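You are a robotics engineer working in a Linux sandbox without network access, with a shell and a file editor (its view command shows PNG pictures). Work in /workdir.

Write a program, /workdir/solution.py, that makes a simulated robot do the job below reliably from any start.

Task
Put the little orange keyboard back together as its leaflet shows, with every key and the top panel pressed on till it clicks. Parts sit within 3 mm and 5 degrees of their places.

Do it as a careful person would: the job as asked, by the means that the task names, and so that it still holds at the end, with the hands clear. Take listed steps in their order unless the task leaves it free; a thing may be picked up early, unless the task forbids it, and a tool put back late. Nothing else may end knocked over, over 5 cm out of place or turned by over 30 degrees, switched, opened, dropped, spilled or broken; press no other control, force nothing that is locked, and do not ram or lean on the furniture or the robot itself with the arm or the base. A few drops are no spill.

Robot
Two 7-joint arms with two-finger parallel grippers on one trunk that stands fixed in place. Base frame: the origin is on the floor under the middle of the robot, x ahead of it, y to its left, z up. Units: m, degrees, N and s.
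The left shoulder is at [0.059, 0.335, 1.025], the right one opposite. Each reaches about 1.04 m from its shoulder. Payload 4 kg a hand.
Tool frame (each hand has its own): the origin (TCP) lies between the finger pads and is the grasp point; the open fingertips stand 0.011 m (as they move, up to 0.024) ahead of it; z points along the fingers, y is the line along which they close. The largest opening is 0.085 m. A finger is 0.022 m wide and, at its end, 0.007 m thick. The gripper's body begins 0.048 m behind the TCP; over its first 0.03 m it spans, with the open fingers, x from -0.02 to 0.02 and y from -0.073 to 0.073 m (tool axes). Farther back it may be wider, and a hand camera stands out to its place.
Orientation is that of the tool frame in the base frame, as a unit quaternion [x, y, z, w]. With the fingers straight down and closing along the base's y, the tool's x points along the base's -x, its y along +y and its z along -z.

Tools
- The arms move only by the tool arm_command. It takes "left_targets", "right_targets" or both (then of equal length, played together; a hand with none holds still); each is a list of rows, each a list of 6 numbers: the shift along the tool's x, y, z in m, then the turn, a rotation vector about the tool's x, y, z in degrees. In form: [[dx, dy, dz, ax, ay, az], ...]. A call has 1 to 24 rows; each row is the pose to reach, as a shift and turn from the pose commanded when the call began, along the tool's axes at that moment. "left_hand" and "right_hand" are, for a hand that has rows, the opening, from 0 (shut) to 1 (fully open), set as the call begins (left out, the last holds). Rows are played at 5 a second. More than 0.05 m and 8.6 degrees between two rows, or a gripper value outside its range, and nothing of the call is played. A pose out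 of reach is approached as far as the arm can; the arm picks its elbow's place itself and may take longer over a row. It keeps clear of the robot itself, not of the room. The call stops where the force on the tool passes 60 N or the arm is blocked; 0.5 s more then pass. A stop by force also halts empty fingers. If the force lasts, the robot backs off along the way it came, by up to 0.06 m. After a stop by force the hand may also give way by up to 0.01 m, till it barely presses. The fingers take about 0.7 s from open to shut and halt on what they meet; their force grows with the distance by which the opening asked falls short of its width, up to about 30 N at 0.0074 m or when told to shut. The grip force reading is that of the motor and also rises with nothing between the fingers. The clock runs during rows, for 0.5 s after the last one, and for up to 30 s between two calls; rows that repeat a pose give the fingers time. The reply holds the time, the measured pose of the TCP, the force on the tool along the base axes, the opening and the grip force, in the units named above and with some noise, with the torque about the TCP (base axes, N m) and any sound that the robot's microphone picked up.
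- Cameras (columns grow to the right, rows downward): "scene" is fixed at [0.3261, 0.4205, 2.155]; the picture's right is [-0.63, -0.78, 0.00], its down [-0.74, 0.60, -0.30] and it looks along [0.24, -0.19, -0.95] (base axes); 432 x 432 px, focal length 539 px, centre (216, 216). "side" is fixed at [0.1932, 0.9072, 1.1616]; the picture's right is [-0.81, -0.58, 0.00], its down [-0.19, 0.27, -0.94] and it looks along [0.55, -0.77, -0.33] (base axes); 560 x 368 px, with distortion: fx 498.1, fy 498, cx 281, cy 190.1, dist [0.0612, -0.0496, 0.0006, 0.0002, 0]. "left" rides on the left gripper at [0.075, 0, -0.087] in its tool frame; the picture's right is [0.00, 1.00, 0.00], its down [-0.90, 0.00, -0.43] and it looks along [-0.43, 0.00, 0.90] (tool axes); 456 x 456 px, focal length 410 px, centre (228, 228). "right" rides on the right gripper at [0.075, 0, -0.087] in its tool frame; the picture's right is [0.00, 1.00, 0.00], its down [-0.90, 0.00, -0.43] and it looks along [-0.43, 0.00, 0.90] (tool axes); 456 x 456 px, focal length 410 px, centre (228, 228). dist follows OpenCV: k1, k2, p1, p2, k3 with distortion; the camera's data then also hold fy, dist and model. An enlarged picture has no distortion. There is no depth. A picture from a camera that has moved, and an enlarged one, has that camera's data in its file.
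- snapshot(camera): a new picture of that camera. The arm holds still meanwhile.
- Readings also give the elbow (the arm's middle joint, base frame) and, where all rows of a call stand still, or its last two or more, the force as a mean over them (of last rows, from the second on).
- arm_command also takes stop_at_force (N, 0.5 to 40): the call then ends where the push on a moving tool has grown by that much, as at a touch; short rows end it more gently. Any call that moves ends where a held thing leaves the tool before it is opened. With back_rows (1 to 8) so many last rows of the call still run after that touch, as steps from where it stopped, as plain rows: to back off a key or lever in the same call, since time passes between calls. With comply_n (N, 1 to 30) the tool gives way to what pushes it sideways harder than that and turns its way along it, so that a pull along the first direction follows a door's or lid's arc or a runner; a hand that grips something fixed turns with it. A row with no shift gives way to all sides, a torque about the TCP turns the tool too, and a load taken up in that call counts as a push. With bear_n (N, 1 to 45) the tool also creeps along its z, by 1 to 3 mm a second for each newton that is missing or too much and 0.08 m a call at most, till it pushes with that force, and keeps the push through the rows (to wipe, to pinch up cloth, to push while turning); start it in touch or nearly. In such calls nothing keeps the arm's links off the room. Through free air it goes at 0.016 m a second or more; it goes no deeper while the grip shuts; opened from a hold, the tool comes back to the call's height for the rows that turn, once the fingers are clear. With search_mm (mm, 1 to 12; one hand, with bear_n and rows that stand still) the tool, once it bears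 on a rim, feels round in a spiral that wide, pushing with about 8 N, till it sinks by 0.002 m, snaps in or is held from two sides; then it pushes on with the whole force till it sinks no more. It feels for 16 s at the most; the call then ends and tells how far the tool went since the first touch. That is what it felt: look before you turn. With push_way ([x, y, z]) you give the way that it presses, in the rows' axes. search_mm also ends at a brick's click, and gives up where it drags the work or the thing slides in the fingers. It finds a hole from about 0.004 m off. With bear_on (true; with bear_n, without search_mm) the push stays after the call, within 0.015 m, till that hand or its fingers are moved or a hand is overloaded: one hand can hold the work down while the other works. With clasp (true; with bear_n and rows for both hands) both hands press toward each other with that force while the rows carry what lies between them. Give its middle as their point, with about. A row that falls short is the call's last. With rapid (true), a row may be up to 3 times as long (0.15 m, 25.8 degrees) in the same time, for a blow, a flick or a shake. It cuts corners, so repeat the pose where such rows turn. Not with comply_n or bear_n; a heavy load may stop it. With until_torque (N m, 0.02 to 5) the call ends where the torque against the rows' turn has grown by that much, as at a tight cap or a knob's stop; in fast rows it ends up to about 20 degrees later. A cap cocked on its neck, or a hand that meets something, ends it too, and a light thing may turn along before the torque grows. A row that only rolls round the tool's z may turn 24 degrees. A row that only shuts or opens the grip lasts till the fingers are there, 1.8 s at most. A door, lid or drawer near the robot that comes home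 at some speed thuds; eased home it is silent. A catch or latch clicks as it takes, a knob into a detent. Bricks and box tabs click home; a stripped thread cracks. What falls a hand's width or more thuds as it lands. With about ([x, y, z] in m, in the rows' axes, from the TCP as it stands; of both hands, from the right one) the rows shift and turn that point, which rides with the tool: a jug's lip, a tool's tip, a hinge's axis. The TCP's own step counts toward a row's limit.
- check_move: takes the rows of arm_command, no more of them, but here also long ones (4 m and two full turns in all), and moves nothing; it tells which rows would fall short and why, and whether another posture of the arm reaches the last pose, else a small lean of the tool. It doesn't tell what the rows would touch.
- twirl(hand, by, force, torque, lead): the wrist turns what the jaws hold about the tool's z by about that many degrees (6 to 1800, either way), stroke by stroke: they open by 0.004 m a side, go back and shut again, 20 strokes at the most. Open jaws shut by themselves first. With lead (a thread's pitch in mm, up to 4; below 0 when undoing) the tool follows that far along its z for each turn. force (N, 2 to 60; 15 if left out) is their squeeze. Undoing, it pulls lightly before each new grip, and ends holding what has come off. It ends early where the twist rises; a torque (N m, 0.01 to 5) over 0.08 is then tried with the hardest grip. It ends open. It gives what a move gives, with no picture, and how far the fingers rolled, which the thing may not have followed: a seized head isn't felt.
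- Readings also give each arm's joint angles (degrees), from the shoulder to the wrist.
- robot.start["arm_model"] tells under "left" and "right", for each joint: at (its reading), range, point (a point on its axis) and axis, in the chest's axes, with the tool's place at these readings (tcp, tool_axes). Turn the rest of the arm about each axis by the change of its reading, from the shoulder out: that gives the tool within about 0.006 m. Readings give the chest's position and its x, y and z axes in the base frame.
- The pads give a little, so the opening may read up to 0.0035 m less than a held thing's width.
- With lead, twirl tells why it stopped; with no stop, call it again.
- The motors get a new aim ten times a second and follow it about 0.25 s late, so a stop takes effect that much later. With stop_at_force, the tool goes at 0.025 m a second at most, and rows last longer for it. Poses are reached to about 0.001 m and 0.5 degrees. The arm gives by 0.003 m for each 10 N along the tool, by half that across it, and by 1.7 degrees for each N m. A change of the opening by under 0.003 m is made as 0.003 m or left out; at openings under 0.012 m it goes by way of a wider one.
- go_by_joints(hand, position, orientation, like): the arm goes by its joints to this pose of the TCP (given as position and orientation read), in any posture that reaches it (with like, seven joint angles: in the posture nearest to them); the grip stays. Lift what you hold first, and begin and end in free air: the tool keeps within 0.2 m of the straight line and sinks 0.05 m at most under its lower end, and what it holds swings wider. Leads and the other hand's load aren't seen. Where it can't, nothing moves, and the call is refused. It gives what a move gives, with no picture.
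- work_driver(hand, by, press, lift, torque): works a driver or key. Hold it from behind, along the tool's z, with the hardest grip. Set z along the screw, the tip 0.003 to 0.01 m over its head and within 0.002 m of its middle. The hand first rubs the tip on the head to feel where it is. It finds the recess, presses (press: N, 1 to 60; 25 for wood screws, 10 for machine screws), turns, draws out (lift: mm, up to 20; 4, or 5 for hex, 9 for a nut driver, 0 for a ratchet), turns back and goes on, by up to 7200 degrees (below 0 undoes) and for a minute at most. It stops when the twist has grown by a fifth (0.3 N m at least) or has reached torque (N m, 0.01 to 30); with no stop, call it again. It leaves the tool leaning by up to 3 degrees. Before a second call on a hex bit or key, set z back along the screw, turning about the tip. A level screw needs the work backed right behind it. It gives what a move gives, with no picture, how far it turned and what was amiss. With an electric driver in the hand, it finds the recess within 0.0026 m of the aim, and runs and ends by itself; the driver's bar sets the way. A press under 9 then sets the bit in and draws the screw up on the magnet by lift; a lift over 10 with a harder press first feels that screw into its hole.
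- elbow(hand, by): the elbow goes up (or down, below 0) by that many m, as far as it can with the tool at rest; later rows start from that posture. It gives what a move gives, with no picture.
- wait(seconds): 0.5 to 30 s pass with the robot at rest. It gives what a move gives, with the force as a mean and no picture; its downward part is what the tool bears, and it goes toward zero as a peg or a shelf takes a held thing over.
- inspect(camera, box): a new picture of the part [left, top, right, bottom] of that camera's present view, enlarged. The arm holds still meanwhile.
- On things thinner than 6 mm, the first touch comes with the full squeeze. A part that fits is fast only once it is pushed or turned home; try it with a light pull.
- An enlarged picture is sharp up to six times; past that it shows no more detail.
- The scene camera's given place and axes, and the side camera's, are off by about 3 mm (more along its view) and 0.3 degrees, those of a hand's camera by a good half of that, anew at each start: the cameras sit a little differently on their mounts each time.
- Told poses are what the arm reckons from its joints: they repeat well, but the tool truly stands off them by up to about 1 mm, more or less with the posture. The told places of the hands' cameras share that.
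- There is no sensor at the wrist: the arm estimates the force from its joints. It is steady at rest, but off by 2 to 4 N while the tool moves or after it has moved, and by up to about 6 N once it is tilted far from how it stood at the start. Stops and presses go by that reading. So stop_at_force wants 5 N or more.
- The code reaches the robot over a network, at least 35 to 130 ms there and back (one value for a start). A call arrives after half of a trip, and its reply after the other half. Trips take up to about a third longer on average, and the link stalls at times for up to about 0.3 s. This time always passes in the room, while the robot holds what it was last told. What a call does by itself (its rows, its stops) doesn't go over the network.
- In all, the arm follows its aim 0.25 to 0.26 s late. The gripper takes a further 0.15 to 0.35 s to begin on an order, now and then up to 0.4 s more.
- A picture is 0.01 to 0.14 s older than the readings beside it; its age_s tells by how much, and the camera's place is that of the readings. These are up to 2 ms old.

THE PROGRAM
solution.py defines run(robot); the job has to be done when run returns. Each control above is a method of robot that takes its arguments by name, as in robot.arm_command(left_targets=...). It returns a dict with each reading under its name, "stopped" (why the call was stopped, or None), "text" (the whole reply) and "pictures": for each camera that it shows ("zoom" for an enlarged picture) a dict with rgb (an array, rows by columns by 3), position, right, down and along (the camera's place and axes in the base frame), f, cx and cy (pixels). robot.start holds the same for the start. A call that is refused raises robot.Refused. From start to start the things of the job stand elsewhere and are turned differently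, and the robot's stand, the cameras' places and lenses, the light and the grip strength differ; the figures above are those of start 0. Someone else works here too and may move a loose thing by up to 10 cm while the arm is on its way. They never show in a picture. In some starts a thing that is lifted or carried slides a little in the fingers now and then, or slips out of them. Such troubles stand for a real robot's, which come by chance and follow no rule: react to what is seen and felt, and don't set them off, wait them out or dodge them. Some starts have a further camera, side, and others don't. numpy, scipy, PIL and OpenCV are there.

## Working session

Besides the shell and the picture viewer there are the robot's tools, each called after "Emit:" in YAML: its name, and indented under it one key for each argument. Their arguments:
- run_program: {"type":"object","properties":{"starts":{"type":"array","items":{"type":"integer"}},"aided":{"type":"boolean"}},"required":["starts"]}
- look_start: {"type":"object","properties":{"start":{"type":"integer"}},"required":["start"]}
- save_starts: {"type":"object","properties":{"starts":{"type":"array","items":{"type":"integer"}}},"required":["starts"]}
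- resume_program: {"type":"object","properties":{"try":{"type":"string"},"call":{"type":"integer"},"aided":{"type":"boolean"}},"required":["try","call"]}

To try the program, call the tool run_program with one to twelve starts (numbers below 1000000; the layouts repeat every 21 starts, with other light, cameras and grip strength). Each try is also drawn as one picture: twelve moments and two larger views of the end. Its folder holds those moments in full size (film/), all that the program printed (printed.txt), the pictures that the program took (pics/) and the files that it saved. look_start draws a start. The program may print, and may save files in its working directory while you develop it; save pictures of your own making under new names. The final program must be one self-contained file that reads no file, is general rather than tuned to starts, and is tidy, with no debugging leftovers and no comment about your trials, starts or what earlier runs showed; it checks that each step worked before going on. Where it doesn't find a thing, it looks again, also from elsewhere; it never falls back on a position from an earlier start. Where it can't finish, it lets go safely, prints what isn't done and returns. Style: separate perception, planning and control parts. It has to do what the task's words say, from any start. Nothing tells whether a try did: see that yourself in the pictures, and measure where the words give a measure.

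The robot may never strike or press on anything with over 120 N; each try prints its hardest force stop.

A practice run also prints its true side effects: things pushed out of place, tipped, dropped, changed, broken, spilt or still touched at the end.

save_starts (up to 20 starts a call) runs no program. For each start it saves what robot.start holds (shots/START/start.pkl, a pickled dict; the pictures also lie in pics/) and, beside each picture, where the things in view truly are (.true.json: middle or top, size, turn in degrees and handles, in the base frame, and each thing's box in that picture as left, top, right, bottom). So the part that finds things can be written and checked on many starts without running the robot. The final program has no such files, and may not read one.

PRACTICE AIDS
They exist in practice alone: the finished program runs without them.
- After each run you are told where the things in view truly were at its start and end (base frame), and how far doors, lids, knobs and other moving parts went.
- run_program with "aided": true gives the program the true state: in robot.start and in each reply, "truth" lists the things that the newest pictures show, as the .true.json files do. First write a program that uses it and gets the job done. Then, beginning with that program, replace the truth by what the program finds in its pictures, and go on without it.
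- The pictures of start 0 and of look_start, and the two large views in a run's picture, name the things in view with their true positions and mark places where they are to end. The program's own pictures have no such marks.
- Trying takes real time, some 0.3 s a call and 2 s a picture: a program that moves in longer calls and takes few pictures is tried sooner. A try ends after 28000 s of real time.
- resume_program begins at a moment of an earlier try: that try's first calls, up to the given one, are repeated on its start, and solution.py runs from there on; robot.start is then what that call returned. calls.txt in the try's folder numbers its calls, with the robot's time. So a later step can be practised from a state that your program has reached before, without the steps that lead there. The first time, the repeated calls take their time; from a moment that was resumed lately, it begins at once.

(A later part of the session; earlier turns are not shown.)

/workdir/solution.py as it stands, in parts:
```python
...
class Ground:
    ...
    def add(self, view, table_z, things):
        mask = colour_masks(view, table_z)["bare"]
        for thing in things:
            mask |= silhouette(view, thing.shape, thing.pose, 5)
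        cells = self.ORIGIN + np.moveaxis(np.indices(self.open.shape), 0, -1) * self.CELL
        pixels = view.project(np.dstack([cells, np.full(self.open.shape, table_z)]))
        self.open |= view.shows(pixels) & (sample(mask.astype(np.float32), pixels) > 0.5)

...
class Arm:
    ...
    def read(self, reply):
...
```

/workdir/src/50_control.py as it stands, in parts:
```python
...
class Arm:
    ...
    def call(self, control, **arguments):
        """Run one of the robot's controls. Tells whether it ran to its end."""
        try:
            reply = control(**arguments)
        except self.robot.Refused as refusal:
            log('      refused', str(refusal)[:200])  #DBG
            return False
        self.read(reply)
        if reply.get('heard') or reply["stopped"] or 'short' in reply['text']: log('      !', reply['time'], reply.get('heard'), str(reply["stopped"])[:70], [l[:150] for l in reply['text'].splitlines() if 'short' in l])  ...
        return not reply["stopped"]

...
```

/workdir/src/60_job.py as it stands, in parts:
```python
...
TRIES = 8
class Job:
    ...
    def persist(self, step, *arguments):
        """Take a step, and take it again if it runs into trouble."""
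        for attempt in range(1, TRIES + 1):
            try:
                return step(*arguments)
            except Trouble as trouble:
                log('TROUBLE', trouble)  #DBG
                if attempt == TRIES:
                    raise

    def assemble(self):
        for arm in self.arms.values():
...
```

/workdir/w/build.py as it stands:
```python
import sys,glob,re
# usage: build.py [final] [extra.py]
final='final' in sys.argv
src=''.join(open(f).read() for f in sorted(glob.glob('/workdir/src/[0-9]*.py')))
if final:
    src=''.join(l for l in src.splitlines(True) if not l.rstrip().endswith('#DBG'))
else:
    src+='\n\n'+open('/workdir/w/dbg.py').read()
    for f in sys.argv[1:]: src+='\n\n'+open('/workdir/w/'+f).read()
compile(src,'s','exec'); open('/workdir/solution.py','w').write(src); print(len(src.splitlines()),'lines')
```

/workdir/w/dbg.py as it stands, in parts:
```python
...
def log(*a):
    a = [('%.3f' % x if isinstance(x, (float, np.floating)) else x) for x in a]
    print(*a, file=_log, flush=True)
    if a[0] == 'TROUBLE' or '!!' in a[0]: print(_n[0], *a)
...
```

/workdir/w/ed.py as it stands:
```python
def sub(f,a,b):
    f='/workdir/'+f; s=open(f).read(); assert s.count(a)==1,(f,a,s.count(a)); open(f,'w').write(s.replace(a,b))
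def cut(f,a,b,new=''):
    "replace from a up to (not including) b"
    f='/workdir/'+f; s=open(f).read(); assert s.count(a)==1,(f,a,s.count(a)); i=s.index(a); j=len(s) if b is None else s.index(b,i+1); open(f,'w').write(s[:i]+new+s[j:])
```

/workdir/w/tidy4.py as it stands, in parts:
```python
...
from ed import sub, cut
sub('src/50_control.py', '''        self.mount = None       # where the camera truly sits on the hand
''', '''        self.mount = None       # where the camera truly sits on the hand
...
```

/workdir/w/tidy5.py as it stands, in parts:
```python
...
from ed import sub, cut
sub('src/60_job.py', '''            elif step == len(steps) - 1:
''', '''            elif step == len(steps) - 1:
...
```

```bash
cd /workdir; sed -n 1,530p src/40_plan.py
```

```text
# ======================================================================================
# Planning
# ======================================================================================

CAMERA_DOWN = 25.42     # at this tilt of the tool its camera looks straight down


def tool_at(point, heading, tilt, opening, lean=0.0):
    """The tool pose that has the fingertips' lowest edge at the point.

    The fingers point down and, by the tilt, toward the heading; the camera is on that side too.
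    """
    attitude = turn("z", heading) @ turn("x", lean) @ turn("y", -tilt) @ turn("x", 180)
    return shift(*point) @ attitude @ shift(PAD_HALF, 0, -fingertip(opening))


def camera_at(x, y, z, heading=0.0, tilt=CAMERA_DOWN):
    """The tool pose that has the camera at this place."""
    attitude = tool_at((0, 0, 0), heading, tilt, 0)
    attitude[:3, 3] = 0
    return shift(x, y, z) @ attitude @ shift(*-CAMERA_MOUNT[:3, 3])


SHOULDERS = {"left": np.array([0.059, 0.335, 1.025]), "right": np.array([0.059, -0.335, 1.025])}
UPPER_ARM, FOREARM = 0.42, 0.315
STRETCH = 0.72          # the farthest that a wrist is asked to go from its shoulder
ACROSS = 0.22           # and the farthest beyond the robot's middle, where the other hand is parked
CARRY = 0.06            # parts are carried this high above the table
HOVER = 0.08            # a part is looked at from this far above its grip
ROOM = 2.5 * MM         # the fingers keep at least this far from other things


def within_reach(hand, tools, spare=0.0):
    """Whether the arm, with its elbow up, can take all of these tool poses."""
    for tool in tools:
        wrist, side = apply(tool, (0, 0, -WRIST_BACK)), np.sign(SHOULDERS[hand][1])
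        line = wrist - SHOULDERS[hand]
        length = np.linalg.norm(line)
        if not 0.3 < length < STRETCH - spare or abs(yaw_of(tool)) > 150 or -side * wrist[1] > ACROSS - spare:
            return False
        slope = np.arcsin(line[2] / length)
        slope -= np.arccos((FOREARM ** 2 + length ** 2 - UPPER_ARM ** 2) / (2 * FOREARM * length))
        forearm = np.r_[line[:2] / np.linalg.norm(line[:2]) * np.cos(slope), np.sin(slope)]
        if forearm @ tool[:3, 2] < np.cos(np.radians(108)):
            return False
    return True


class Chain:
    """The joints of an arm, from the robot's own model."""

    ELBOW_OUT = 0.39    # furniture may stand beside the shoulders, so the elbows should stay about inside of this

    def __init__(self, start, hand):
        model, chest = start["arm_model"][hand], frame(start["chest position"], start["chest axes"])
        self.at, self.limits = np.array(model["at"]), np.transpose(model["range"])
        self.tool = chest @ frame(model["tcp"], model["tool_axes"])
        self.points, self.axes = apply(chest, model["point"]), np.array(model["axis"]) @ chest[:3, :3].T
        self.side = np.sign(SHOULDERS[hand][1])

    def place(self, joints):
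        """The tool's pose, the elbow's position and the tool's twist per radian of each joint, at these angles."""
        turns = Rotation.from_rotvec(self.axes * np.radians(joints - self.at)[:, None]).as_matrix()
        pose, points, axes = np.eye(4), [], []
        for point, axis, matrix in zip(self.points, self.axes, turns):
            joint = shift(*(point - matrix @ point))
            joint[:3, :3] = matrix
            pose = pose @ joint
            points.append(apply(pose, point))
            axes.append(pose[:3, :3] @ axis)
        tool = pose @ self.tool
        twists = np.cross(axes, tool[:3, 3] - points) @ tool[:3, :3], axes @ tool[:3, :3]
        return tool, points[3], np.hstack(twists).T

    def postures(self, tool):
        """Joint angles for a tool pose, with the elbow up or further inboard and the wrist bent either way."""
        def errors(joints, swivel):
            miss = untwist(inverse(tool) @ self.place(joints)[0]) * np.repeat((1e4, 2e3), 3)
            return np.r_[miss, (joints[2::2] - (swivel, 0, 0)) * (1, 0.1, 0.1)]

        found = [least_squares(errors, [1, 40, 1, 90, 1, wrist, 1], bounds=self.limits, ftol=1e-3, max_nfev=60,
                               args=[swivel]) for swivel in (0, 18, 40) for wrist in (40, -40)]
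        return [result.x for result in found if np.abs(result.fun[:6]).max() < 50]

    def strains(self, joints, tools):
        """How far the elbow swings out or how near a joint comes to its stop, step by step; up to 1 is easy.

        The tool goes in straight lines through the poses, with the least motion of the joints.
        """
        for start, goal in zip([self.place(joints)[0], *tools], tools):
            distance, angle = apart(start, goal)
            for share in np.linspace(0, 1, int(max(distance / 0.008, angle / 2)) + 2)[1:]:
                pose, elbow, twists = self.place(joints)
                error = untwist(inverse(pose) @ blend(start, goal, share))
                joints = joints + np.degrees(twists.T @ np.linalg.solve(twists @ twists.T + 1e-5 * np.eye(6), error))
                free = np.minimum(joints - self.limits[0], self.limits[1] - joints)
                yield max((self.side * elbow[1] - self.ELBOW_OUT) / 0.05, *(2 - free[4:] / (25, 6, 25)), 0.5)

    def easiest(self, postures, tools):
        """The least strain with which one of these postures goes on through tool poses, and that posture."""
        return min(((max(self.strains(joints, tools)), joints) for joints in postures), default=(np.inf, None),
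                   key=lambda entry: entry[0] + np.abs(entry[1][2::2]) @ (0.006, 0.001, 0.001))

    def manages(self, postures, tools, most_strain):
        return any(all(strain < most_strain for strain in self.strains(joints, tools)) for joints in postures)


@functools.lru_cache(maxsize=None)
def hand_points(opening):
    body = np.array(block(-0.022, 0.022, -0.06, 0.06, -0.08, -0.048))
    return along_lines(pair for solid in finger_solids(opening) + [body] for pair in itertools.combinations(solid, 2))


@functools.lru_cache(maxsize=None)
def foot_points(shape):
    low, high = shape.low, shape.high
    return along_lines(loop(rectangle(low[0], high[0], low[1], high[1], 4 * MM)))


def sweep_clearance(bench, thing, poses):
    """The room around a thing as it slides through these poses. A key may be among the pegs of the case."""
    others, is_key = bench.all_but(thing), thing.shape.is_key
    points = np.vstack([apply(pose, thing.shape.points if is_key else foot_points(thing.shape)) for pose in poses])
    room = min(bench.ground.room(points).min(), clearance(points, others))
    if is_key:
        pegs = apply(bench.case.pose, bench.assembly.points)
        room = min(room, clearance(pegs, [Thing(thing.shape, pose) for pose in poses]))
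    return room


class Grip:
    """A way to hold a part: axes at the fingertips, x along the pads, and the tool's tilt. Sizes in mm.

    The gap is left on either side as the fingers come down. With a skew they come down turned by
    that much, and swing the part into line as they shut. With an aside they come down beside the
    part, by that much along its y, and then go in.
    """

    def __init__(self, axes, tilt, width, cost, gap=5.5, skew=0, aside=0):
        self.axes, self.width, self.cost, self.skew, self.aside = axes, width * MM, cost, skew, aside * MM
        self.tool = self.axes @ tool_at((0, 0, 0), 0, tilt, self.width)
        self.opening = ((width + 16 * np.sin(np.radians(abs(skew)))) / np.cos(np.radians(skew)) + 2 * gap) * MM
        self.swings = [self.axes @ turn("z", angle) @ inverse(self.axes)
                       for angle in np.linspace(0, skew, abs(skew) // 4 + 1)]


@functools.lru_cache(maxsize=None)
def grips(kind):
    """The grips that leave the fingers room at a part's place in the case, the best first."""
    if kind == "board":
        found = [Grip(shift(x * MM, 0, 3.2 * MM), tilt, 13,
                      abs(skew) / 20 + abs(x + 20) / 30 + abs(tilt - 45) / 5, skew=skew)
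                 for x in (-20, -38, 0, -55) for tilt in (45, 50) for skew in range(-55, 56, 5)]
    elif kind == "panel":
        found = [Grip(flat(0, -back * side * MM, 7.5 * MM, 90 * side), tilt, 55.6, back / 20 + abs(tilt - 42) / 8)
                 for side in (-1, 1) for back in (10, 30, 45) for tilt in (30, 35, 40, 45, 50, 55)]
    else:
        spots, height, width = ((-20, -28, -4), 14, 11) if kind == "black key" else ((-46, -56), 10.5, 22.2)
        found = [Grip(shift(x * MM, 0, height * MM), tilt, width, number + (tilt - 40) / 10 + (5.5 - gap), gap)
                 for number, x in enumerate(spots) for tilt in (40, 45, 50, 55) for gap in (5.5, 3.5)]
    return sorted(found, key=lambda grip: grip.cost)


@functools.lru_cache(maxsize=None)
def cross_section(kind, roll, x):
    """The y and z of points within a rolled key at x from its middle; all in mm."""
    grid = np.stack(np.meshgrid(x, *[np.arange(-17, 17, 0.25)] * 2), axis=-1).reshape(-1, 3)
    return grid[SHAPES[kind].outside(apply(inverse(SHAPES[kind].attitude(roll)), grid * MM)) < 0, 1:]


def cross_grips(kind, roll, spots, headings, tilts):
    """Grips across a rolled key, at spots along it where its section is even under the pads; the best first."""
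    found = []
    for x, heading, tilt, depth in itertools.product(spots, headings, tilts, (20, 17, 14.5, 12, 8.5, 5.5)):
        slope, way = np.tan(np.radians(tilt)), np.cos(np.radians(heading))
        ends = (x - way * (depth * slope + 2), x + way * min(depth / slope, 14))
        near, far = (cross_section(kind, roll, round(end)) for end in ends)
        if min(len(near), len(far)) == 0 or np.abs([near.max(0) - far.max(0), near.min(0) - far.min(0)]).max() > 1:
            continue
        level = near[:, 1].max() - depth
        across, higher = (near[near[:, 1] > level + by, 0] for by in (0, 2))
        middle, width = (across.min() + across.max()) / 2, np.ptp(across)
        if level > near[:, 1].min() + 1.7 and width - np.ptp(higher) < 0.8:
            axes = inverse(SHAPES[kind].attitude(roll)) @ flat(x * MM, middle * MM, level * MM, heading)
            cost = abs(np.mean(ends) + 8) / 25 + abs(12 - depth) / 5
            found += [Grip(axes, tilt, width, cost + (5.5 - gap) / 1.5, gap) for gap in (5.5, 3.5, 2.5)]
    return sorted(found, key=lambda grip: grip.cost)


@functools.lru_cache(maxsize=None)
def moving_grips(kind, roll):
    """Any grips by which a key can be moved about the table."""
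    half = int(SHAPES[kind].high[0] / MM)
    return cross_grips(kind, roll, np.linspace(3 - half, half - 3, half // 5), (0, 180), (12, 30, 45))


@functools.lru_cache(maxsize=None)
def tipping_grips(kind, roll):
    """The grips by which a key can be tipped onto its tail."""
    return cross_grips(kind, roll, (-16, -26, 0) if kind == "black key" else (-46, -55), (0,), (57,))


@functools.lru_cache(maxsize=None)
def rim_grips(side):
    """The grips by which the board is pinched by its faces, at one of its long edges."""
    return [Grip(shift(x * MM, 9.5 * side * MM, 0.75 * MM) @ turn("x", -90 * side) @ turn("z", heading),
                 tilt, 2, abs(x) / 20 + tilt / 10, gap=7, aside=10 * side)
            for x in (0, -30, 30) for heading in (0, 180) for tilt in (15, 30)]


def stations(kind):
    """Where a held part pauses on its way down, as shifts from its place; at the last it is let go.

    At the first two it is clear of the pegs and of its neighbours. The panel first pauses in front
    of its place, where it leaves the back of the case in view.
    """
    heights = {"board": (34, 12, 0.5), "black key": (30, 13, 5), "panel": (22, 14, 4)}.get(kind, (30, 19, 12, 4.5))
    poses = [shift(z=height * MM) for height in heights]
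    if kind == "panel":
        poses[0] = shift(x=-55 * MM) @ poses[0]
    return poses


def misfit(shape, pose, goal):
    """How far a part stands aside of its goal and above it, each at the worst corner of its base.

    A part has more play along its length, so a misfit that way counts less.
    """
    corners = shape.corners(np.eye(4))[:4]
    offsets = apply(inverse(goal) @ pose, corners) - corners
    weights = (0.6, 1) if shape.is_key else (1, 1)
    return np.linalg.norm(offsets[:, :2] * weights, axis=1).max(), offsets[:, 2].max()


def can_set(bench, hand, held, place):
    """Whether the part can be set on its pegs, the way it sits in the fingers now."""
    goal, tool = bench.case.pose @ place, inverse(held.in_hand)
    low = goal @ shift(z=2.5 * MM) @ stations(held.shape.kind)[-1] @ tool
    return (within_reach(hand, [goal @ station @ tool for station in stations(held.shape.kind)], -0.01)
            and clearance(apply(low, hand_points(held.grip.width)), [bench.case]) > -MM)


class Pick:
    """Which hand takes a thing how, and with how much room for the fingers.

    goal is where the thing is to go, and onward are the tool's poses from the lift on.
    """

    def __init__(self, bench, thing, pose, grip, hand, about=np.eye(4)):
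        self.thing, self.grip, self.hand, self.about = thing, grip, hand, about
        self.goal, self.onward = None, []
        tools = self.tool(pose, 0.012), *self.way_in(pose)
        points = np.vstack([apply(tool, hand_points(grip.opening)) for tool in tools])
        self.room = min(clearance(points, bench.all_but(thing)), points[:, 2].min() - bench.table_z + 4 * MM)
        if grip.skew:
            self.room = min(self.room, sweep_clearance(bench, thing, [pose @ about @ swing for swing in grip.swings]))
        if any(close(self.tool(pose), failed, 4 * MM, 4) for failed in bench.failed_grips):
            self.room = min(self.room, 0) - MM
        self.merit = min(self.room, 2 * ROOM) / MM - grip.cost

    def tool(self, pose, above=0.0):
        """The tool's pose at the thing, or on the way down to it."""
        pose = pose @ shift(y=self.grip.aside * (above > 0)) @ self.about @ self.grip.swings[-1]
        return shift(*above * (pose @ self.grip.axes)[:3, 2]) @ pose @ self.grip.tool

    def way_in(self, pose):
        """The tool's last poses on its way to the thing."""
        return [self.tool(pose, 0.5 * MM)] * bool(self.grip.aside) + [self.tool(pose)]


def way_over(start, end):
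    """The poses by which a held part goes from one to the other; it is turned only once it is under way."""
    return [shift(*(end - start)[:3, 3] / 2) @ start] * int(apart(start, end)[1] > 30) + [end]


def carrying(start, end, lift=CARRY):
    """About the tool's poses as it carries a part from one to the other, lifting it by that much."""
    return [raised(start, lift), *way_over(raised(start, lift), raised(end, CARRY)), end]


def hands_at(tool, spare=0.0):
    """The hands that can come down to this tool pose, the nearer first."""
    hands = sorted(SHOULDERS, key=lambda hand: np.linalg.norm(SHOULDERS[hand] - tool[:3, 3]))
    return [hand for hand in hands if within_reach(hand, (tool, raised(tool, HOVER)), spare)]


def ways_round(kind):
    return [np.eye(4), turn("z", 180)] if kind == "board" else [np.eye(4)]


def lies_at_place(bench, thing, place):
    """Whether a loose part has come to lie at a place of the case, ready to be pressed home."""
    return any(np.all(np.less(misfit(thing.shape, thing.pose, bench.case.pose @ place @ way), (1.5 * MM, 3 * MM)))
               for way in ways_round(thing.kind))


def can_place(hand, grip, goal, kind, spare=0.0):
    """Whether a hand can set a part on its goal in the case with this grip."""
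    return within_reach(hand, [goal @ station @ grip.tool for station in stations(kind)], spare)


def plan_pick(bench, thing, place, pose=None, spare=0.0):
    """The best way to take a thing to a place of the case, as it lies or if it lay at the pose; or None."""
    pose = bench.rest_pose(thing) if pose is None else pose
    best = None
    for grip, about in itertools.product(grips(thing.kind), ways_round(thing.kind)) if pose[2, 2] > 0.9 else ():
        if best and best.merit > 2 * ROOM / MM - grip.cost:
            break
        hands = hands_at(pose @ about @ grip.swings[-1] @ grip.tool, spare)
        for hand, way in itertools.product(hands, ways_round(thing.kind)):
            if can_place(hand, grip, bench.case.pose @ place @ way, thing.kind):
                pick = Pick(bench, thing, pose, grip, hand, about)
                pick.goal = place @ way
                pick.onward = carrying(pick.tool(pose), bench.case.pose @ pick.goal @ grip.tool)
                best = pick if best is None or pick.merit > best.merit else best
                break
    return best


def roomy_picks(bench, thing, pose, choices, spare=0.0, room=0.5 * ROOM, about=np.eye(4)):
    """The ways to take a thing by one of these grips that leave the fingers that much room, the best first."""
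    picks = [Pick(bench, thing, pose, grip, hand, about)
             for grip in choices for hand in hands_at(pose @ about @ grip.tool, spare)]
    return sorted((pick for pick in picks if pick.room > room), key=lambda pick: -pick.merit)


def rim_picks(bench, board, pose, side, spare=0.0):
    """The ways to pinch a rim of a board that isn't upright. If it lies on its domes, a finger goes under the rim."""
    roll = side * roll_of(pose) % 360
    tipping = hinge(4.5 * side * MM, 8.2 * MM, -side * max(roll - 135, 0))
    return roomy_picks(bench, board, pose, rim_grips(side), spare, ROOM, tipping) if 40 < roll < 190 else []


def nearest_roll(pose):
    return 90 * round(roll_of(pose) / 90) % 360


def lies_handy(bench, thing, pose, place):
    """Whether a part at this pose could well be taken to its place or, if it is toppled, be turned over."""
    if nearest_roll(pose) == 0:
        picks = [plan_pick(bench, thing, place, pose, spare=0.02)]
    elif thing.shape.is_key:
        picks = roomy_picks(bench, thing, pose, tipping_grips(thing.kind, nearest_roll(pose))[:1], spare=0.02)
    else:
        return any(rim_picks(bench, thing, pose, side, spare=0.03) for side in (-1, 1))
    return any(pick and pick.room > 2 * ROOM for pick in picks)


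def can_be_moved(bench, key, pose):
    """Whether the fingers would have room around a key that lay at this pose."""
    return bool(roomy_picks(bench, key, pose, moving_grips(key.kind, nearest_roll(pose)), room=0.7 * ROOM))


def table_spots(bench):
    return np.array([(x, y, bench.table_z) for x in np.arange(0.54, 0.85, 0.02) for y in np.arange(-0.5, 0.7, 0.02)])


def can_sweep(hand, tools):
    """Whether an arm can go in straight lines through these tool poses without its wrist swinging far out."""
    between = (blend(*pair, share) for pair in zip(tools, tools[1:]) for share in (0.25, 0.5, 0.75))
    return (within_reach(hand, tools[1:], spare=0.01) and within_reach(hand, between)
            and all(abs(apply(tool, (0, 0, -WRIST_BACK))[1]) < 0.56 for tool in tools[1:]))


class Layout:
    """The other free poses on the table for a part with a certain roll, the handiest first.

    With the arms' chains given, a toppled key counts as handy only where righting it is easy on an arm.
    """

    def __init__(self, bench, thing, roll, place, chains=None):
        self.bench, self.thing, self.place, self.chains = bench, thing, place, chains
        self.handy, self.awkward = {}, []
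        attitude, spots = thing.shape.attitude(roll), table_spots(bench)
        corners = thing.shape.corners(attitude)
        (x0, y0, _), (x1, y1, _) = corners.min(0), corners.max(0)
        feet, found = along_lines(loop(rectangle(x0, x1, y0, y1, 0))), []
        for yaw in range(-180, 180, 30):
            pose = flat(0, 0, -thing.shape.lowest(attitude), yaw) @ attitude
            gaps = bench.ground.room(spots[:, None] + apply(turn("z", yaw), feet), bench.all_but(thing)).min(1)
            costs = abs(yaw_of(pose)) / 20 + np.linalg.norm(spots - thing.pose[:3, 3], axis=1) / 0.1
            costs -= np.minimum(gaps, 0.025) / (4 * MM)
            found += [(cost, shift(*spot) @ pose) for cost, spot, gap in zip(costs, spots, gaps) if gap > 0.012]
        found.sort(key=lambda entry: entry[0])
        self.poses = [pose for _, pose in found if not close(pose, thing.pose, 0.04, 20)]

    def can_be_righted(self, pose):
        if not any(close(pose, other, 0.07, 20) for other in self.awkward):
            if plan_righting(self.bench, self.thing, pose, self.place, self.chains, most_strain=1.3):
                return True
            self.awkward.append(pose)
        return False

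    def is_handy(self, number):
        pose = self.poses[number]
        if number not in self.handy:
            toppled = self.chains and self.thing.shape.is_key and nearest_roll(pose)
            self.handy[number] = (lies_handy(self.bench, self.thing, pose, self.place)
                                  and (not toppled or self.can_be_righted(pose)))
        return self.handy[number]

    def best(self, hand, start, tool, opening, any_will_do=False):
        """Where to lay the part, which a hand at the start holds with this tool pose; or None."""
        for number, pose in enumerate(self.poses):
            end = pose @ tool
            if ((any_will_do or self.handy.get(number, True)) and can_sweep(hand, [start, raised(end, CARRY), end])
                    and clearance(apply(end, hand_points(opening)), self.bench.all_but(self.thing)) > 2 * ROOM
                    and (any_will_do or self.is_handy(number))):
                return pose
        return None


def plan_move(bench, thing, place, chains, anyhow=False):
    """A way to lay a key where it is handy for going to its place or, failing that, anywhere free; or None.

    It is taken by two faces or, if anyhow will do, also by two edges and with the fingers grazing other things.
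    """
    pose, picks, room = bench.rest_pose(thing), [], -MM if anyhow else 0.5 * ROOM
    for roll in rolls(thing.shape, 15 if anyhow else 90):
        if abs(wrap(roll - roll_of(pose))) < (35 if anyhow else 55):
            choices = moving_grips(thing.kind, roll)
            picks += [(pick, roll) for pick in roomy_picks(bench, thing, pose, choices, room=room)]
    distinct, layouts = {}, functools.lru_cache(lambda roll: Layout(bench, thing, roll, place, chains))
    for pick, roll in sorted(picks, key=lambda entry: -entry[0].merit):
        distinct.setdefault((pick.hand, *pick.grip.tool[:3, 2].round(2)), (pick, roll))
    for anywhere in (anyhow, True):
        for pick, roll in distinct.values():
            tool = pick.tool(pose)
            pick.goal = layouts(roll).best(pick.hand, raised(tool, CARRY), pick.grip.tool, pick.grip.opening, anywhere)
            if pick.goal is not None:
                pick.onward = carrying(tool, pick.goal @ pick.grip.tool)
                return pick
    return None


def plan_flip(bench, board, place):
    """A way to pinch an overturned board and to stand it on edge so that it comes down upright; or None."""
    pose, layout = bench.rest_pose(board), Layout(bench, board, 0, place)
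    picks = [(pick, side) for side in (-1, 1) for pick in rim_picks(bench, board, pose, side)]
    for anywhere, (pick, side) in itertools.product((False, True), sorted(picks, key=lambda entry: -entry[0].merit)):
        tool, on_edge = pick.tool(pose), raised(hinge(-16 * side * MM, 0, 45 * side), 5 * MM)
        laid = layout.best(pick.hand, raised(tool, CARRY), on_edge @ pick.grip.tool, pick.grip.opening, anywhere)
        if laid is not None:
            pick.goal = laid @ on_edge
            pick.onward = carrying(tool, pick.goal @ pick.grip.tool)
            return pick
    return None


def ways_to_right(bench, pick, pose, place):
    """For each heading, a way to stand a toppled key on its tail, take it anew a quarter turn on and lay it down.

    Each is the standing pose, the second grip, the pose to lay it in and the tool's poses.
    """
    thing, spots, roll = pick.thing, table_spots(bench), nearest_roll(pose)
    half, side = thing.shape.high[0], -1 if roll == 270 else 1
    second = tipping_grips(thing.kind, (roll - 90 * side) % 360)[0]
    layout = Layout(bench, thing, roll - 90 * side, place)
    gaps = np.minimum(bench.ground.room(spots, bench.all_but(thing)), bench.ground.room(spots) - 0.02).clip(0, 0.05)
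    order = np.argsort(0.05 * np.linalg.norm(spots - pose[:3, 3], axis=1) - gaps)
    for anywhere, heading in itertools.product((False, True), (0, -20, 20, -45, 45, -90, 90)):
        for spot in spots[order][gaps[order] > 0.022]:
            standing = flat(*spot, heading + 45 * side) @ shift(z=half) @ turn("y", 90) @ thing.shape.attitude(roll)
            tools = carrying(pick.tool(pose), standing @ pick.grip.tool, CARRY + half) + [standing @ second.tool]
            over = raised(tools[-1], CARRY)
            if within_reach(pick.hand, tools[-3:] + [over], spare=0.015) and can_sweep(pick.hand, tools):
                laid = layout.best(pick.hand, over, second.tool, second.opening, anywhere)
                if laid is not None:
                    yield standing, second, laid, tools + carrying(tools[-1], laid @ second.tool)
                break


def plan_righting(bench, thing, pose, place, chains, most_strain=1.6):
    """A way to turn a key that lies toppled at the pose by a quarter, and that is easy on the arm; or None.

    Gives the pick, whose goal is the standing pose, the second grip and the pose to lay it in.
    """
    for pick in roomy_picks(bench, thing, pose, tipping_grips(thing.kind, nearest_roll(pose)))[:1]:
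        chain, tool = chains[pick.hand], pick.tool(pose)
        postures = chain.postures(pick.tool(pose, HOVER))
        for pick.goal, second, laid, pick.onward in ways_to_right(bench, pick, pose, place):
            if chain.manages(postures, [tool, *pick.onward], most_strain):
                return pick, second, laid
    return None


def plan_touch(axes, opening, hands, ends=()):
    """A hand and its tool pose for touching down at the axes, and sliding on to the ends; or None."""
    for tilt, hand in itertools.product((30, 40, 48, 55), hands):
        tools = [pose @ tool_at((0, 0, 0), 0, tilt, opening) for pose in (axes, raised(axes, 0.05), *ends)]
        if within_reach(hand, tools, spare=0.005):
            return hand, tools[0]
    return None


def press_spots(kind):
    """Where to press a part home, in its own axes: first where that should do, then over each of its pegs."""
    spots = {"black key": [(-6, 0, 25.9), (18, 0, 25.9), (-32, 0, 25.9)],
             "panel": [(8, 2, 16.5), (8, 78, 16.5), (-16, -78, 16.5)]}.get(kind, [(-46, 0, 16), (60, 0, 16)])
    return [shift(*np.array(spot) * MM) for spot in spots]


def drag_hold(thing, pose):
    """How a thing is slid: the axes at which the fingertips touch it, their opening and the force they bear down with.

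    They don't bear on the case, but hook over its back edge.
    """
    if thing.shape.is_key:
        middle = apply(pose, (thing.shape.low + thing.shape.high) / 2)
        top = middle[2] + cross_section(thing.kind, round(roll_of(pose)), 0)[:, 1].max() * MM
        return flat(*middle[:2], top, yaw_of(pose)), 0.0, 9
    spot, opening, force = {"board": (flat(0, 0, 11 * MM, 90), 0.06, 14),
                            "panel": (shift(-13 * MM, 0, 16.5 * MM), 0.06, 20),
                            "case": (shift(92.5 * MM, 0, DECK_Z * MM), 0.075, 0)}[thing.kind]
    return pose @ spot, opening, force


def drag_ways(axes, cell, hooked):
    """Shifts on a grid along the axes, the shortest first; each as its ways, straight or round a corner."""
    for x, y in sorted(itertools.product(range(-14, 4), range(-12, 13)), key=np.linalg.norm)[1:]:
        ahead, aside = (turn("z", yaw_of(axes))[:3, :2] * (x, y) * cell).T
        if not hooked:
            yield [[ahead + aside], [aside, ahead], [ahead, aside]]
        elif abs(y) < -0.3 * x:
            yield [[ahead + aside]]


def plan_drag(bench, thing, is_good, cell):
```

```bash
cd /workdir; python3 - <<'EOF'
import ast,re
src=open('solution.py').read(); t=ast.parse(src)
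names=set()
for n in ast.walk(t):
    if isinstance(n,(ast.FunctionDef,ast.ClassDef)): names.add(n.name)
for n in t.body:
    if isinstance(n,ast.Assign):
        for x in ast.walk(n.targets[0]):
            if isinstance(x,ast.Name): names.add(x.id)
    if isinstance(n,(ast.Import,ast.ImportFrom)):
        for a in n.names: names.add(a.asname or a.name)
print('used once:',[n for n in sorted(names) if len(re.findall(r'\b'+n+r'\b',src))<2])
# unused locals
for f in ast.walk(t):
    if isinstance(f,ast.FunctionDef):
        st={x.id for x in ast.walk(f) if isinstance(x,ast.Name) and isinstance(x.ctx,ast.Store)}|{a.arg for a in f.args.args}
        for h in ast.walk(f):
            if isinstance(h,ast.ExceptHandler) and h.name: st.add(h.name)
        ld={x.id for x in ast.walk(f) if isinstance(x,ast.Name) and isinstance(x.ctx,ast.Load)}
        u=st-ld-{'_','self'}
        if u: print(f.name,u)
print(max(len(l) for l in src.splitlines()))
for i,l in enumerate(src.splitlines()):
    if l.startswith('# ====') and not src.splitlines()[i-1].startswith('#') and (src.splitlines()[i-1] or src.splitlines()[i-2]): print('blank lines',i+1)
EOF
grep -n 'open(\|pickle\|truth' solution.py
```

```text
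used once: []
call {'refusal'}
persist {'trouble'}
120
blank lines 343
```

```bash
cd /workdir; cat > /tmp/e2.py <<'EOF'
import sys; sys.path.insert(0,'/workdir/w')
from ed import *
sub('src/60_job.py','''                if attempt == TRIES:
                    raise
''','''                if attempt == TRIES:
                    raise
                print(f"Trying again: {trouble}.")
''')
sub('src/50_control.py','''        except self.robot.Refused as refusal:
            log('      refused', str(refusal)[:200])  #DBG
''','''        except self.robot.Refused:
            log('      refused', str(__import__('sys').exc_info()[1])[:200])  #DBG
''')
s=open('/workdir/src/20_fit.py').read()
if not s.startswith('\n\n'): open('/workdir/src/20_fit.py','w').write('\n'+s)
EOF
python3 /tmp/e2.py; python3 w/build.py final; sed -n 340,348p solution.py; grep -n 'DBG\|mmdeg\| log(' solution.py; tail -48 solution.py; cp solution.py w/bak/final_1.py; md5sum solution.py
```

```text
2344 lines
        edges.append(((8, face, tip), (-8, face, tip)))
    return Shape("pads", solids, edges, "grey", [], spacing=2.0)


# ======================================================================================
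# Perception
# ======================================================================================

class View:
                self.inspect(shape, place)
            self.silent += [kind] * (self.clicks < 1)
            self.fastened.append((kind, place))
        self.bench.seat(shape, place)
        self.at_place, self.attempts = False, 0
        for arm in self.arms.values():
            arm.snaps = arm.pops = 0

    # ---- all of it ----

    def persist(self, step, *arguments):
        """Take a step, and take it again if it runs into trouble."""
        for attempt in range(1, TRIES + 1):
            try:
                return step(*arguments)
            except Trouble as trouble:
                if attempt == TRIES:
                    raise
                print(f"Trying again: {trouble}.")

    def assemble(self):
        for arm in self.arms.values():
            self.persist(arm.park, self.travel_level)
        self.persist(self.survey, SURVEY_SPOTS, lambda: not self.missing())
        self.match_heights()
        while self.to_do:
            self.persist(self.fit_part, *self.to_do[0])
            self.to_do.pop(0)

    def clear_hands(self):
        if self.held:
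            self.persist(lambda: self.held and self.put_back())
        if self.arm:
            self.persist(self.arm.park, self.travel_level)


def run(robot):
    job = Job(robot)
    try:
        job.assemble()
    except (Trouble, Lost) as trouble:
        print(f"Not finished: {trouble}. Still to be put on: {', '.join(kind for kind, _ in job.to_do)}.")
    for kind in job.silent:
        print(f"No click was heard when a {kind} was pressed on.")
    try:
        job.clear_hands()
    except (Trouble, Lost) as trouble:
        print(f"The hands may not be clear: {trouble}.")
709e8c22e2f8c244f1fb2cf53f350475  solution.py
```

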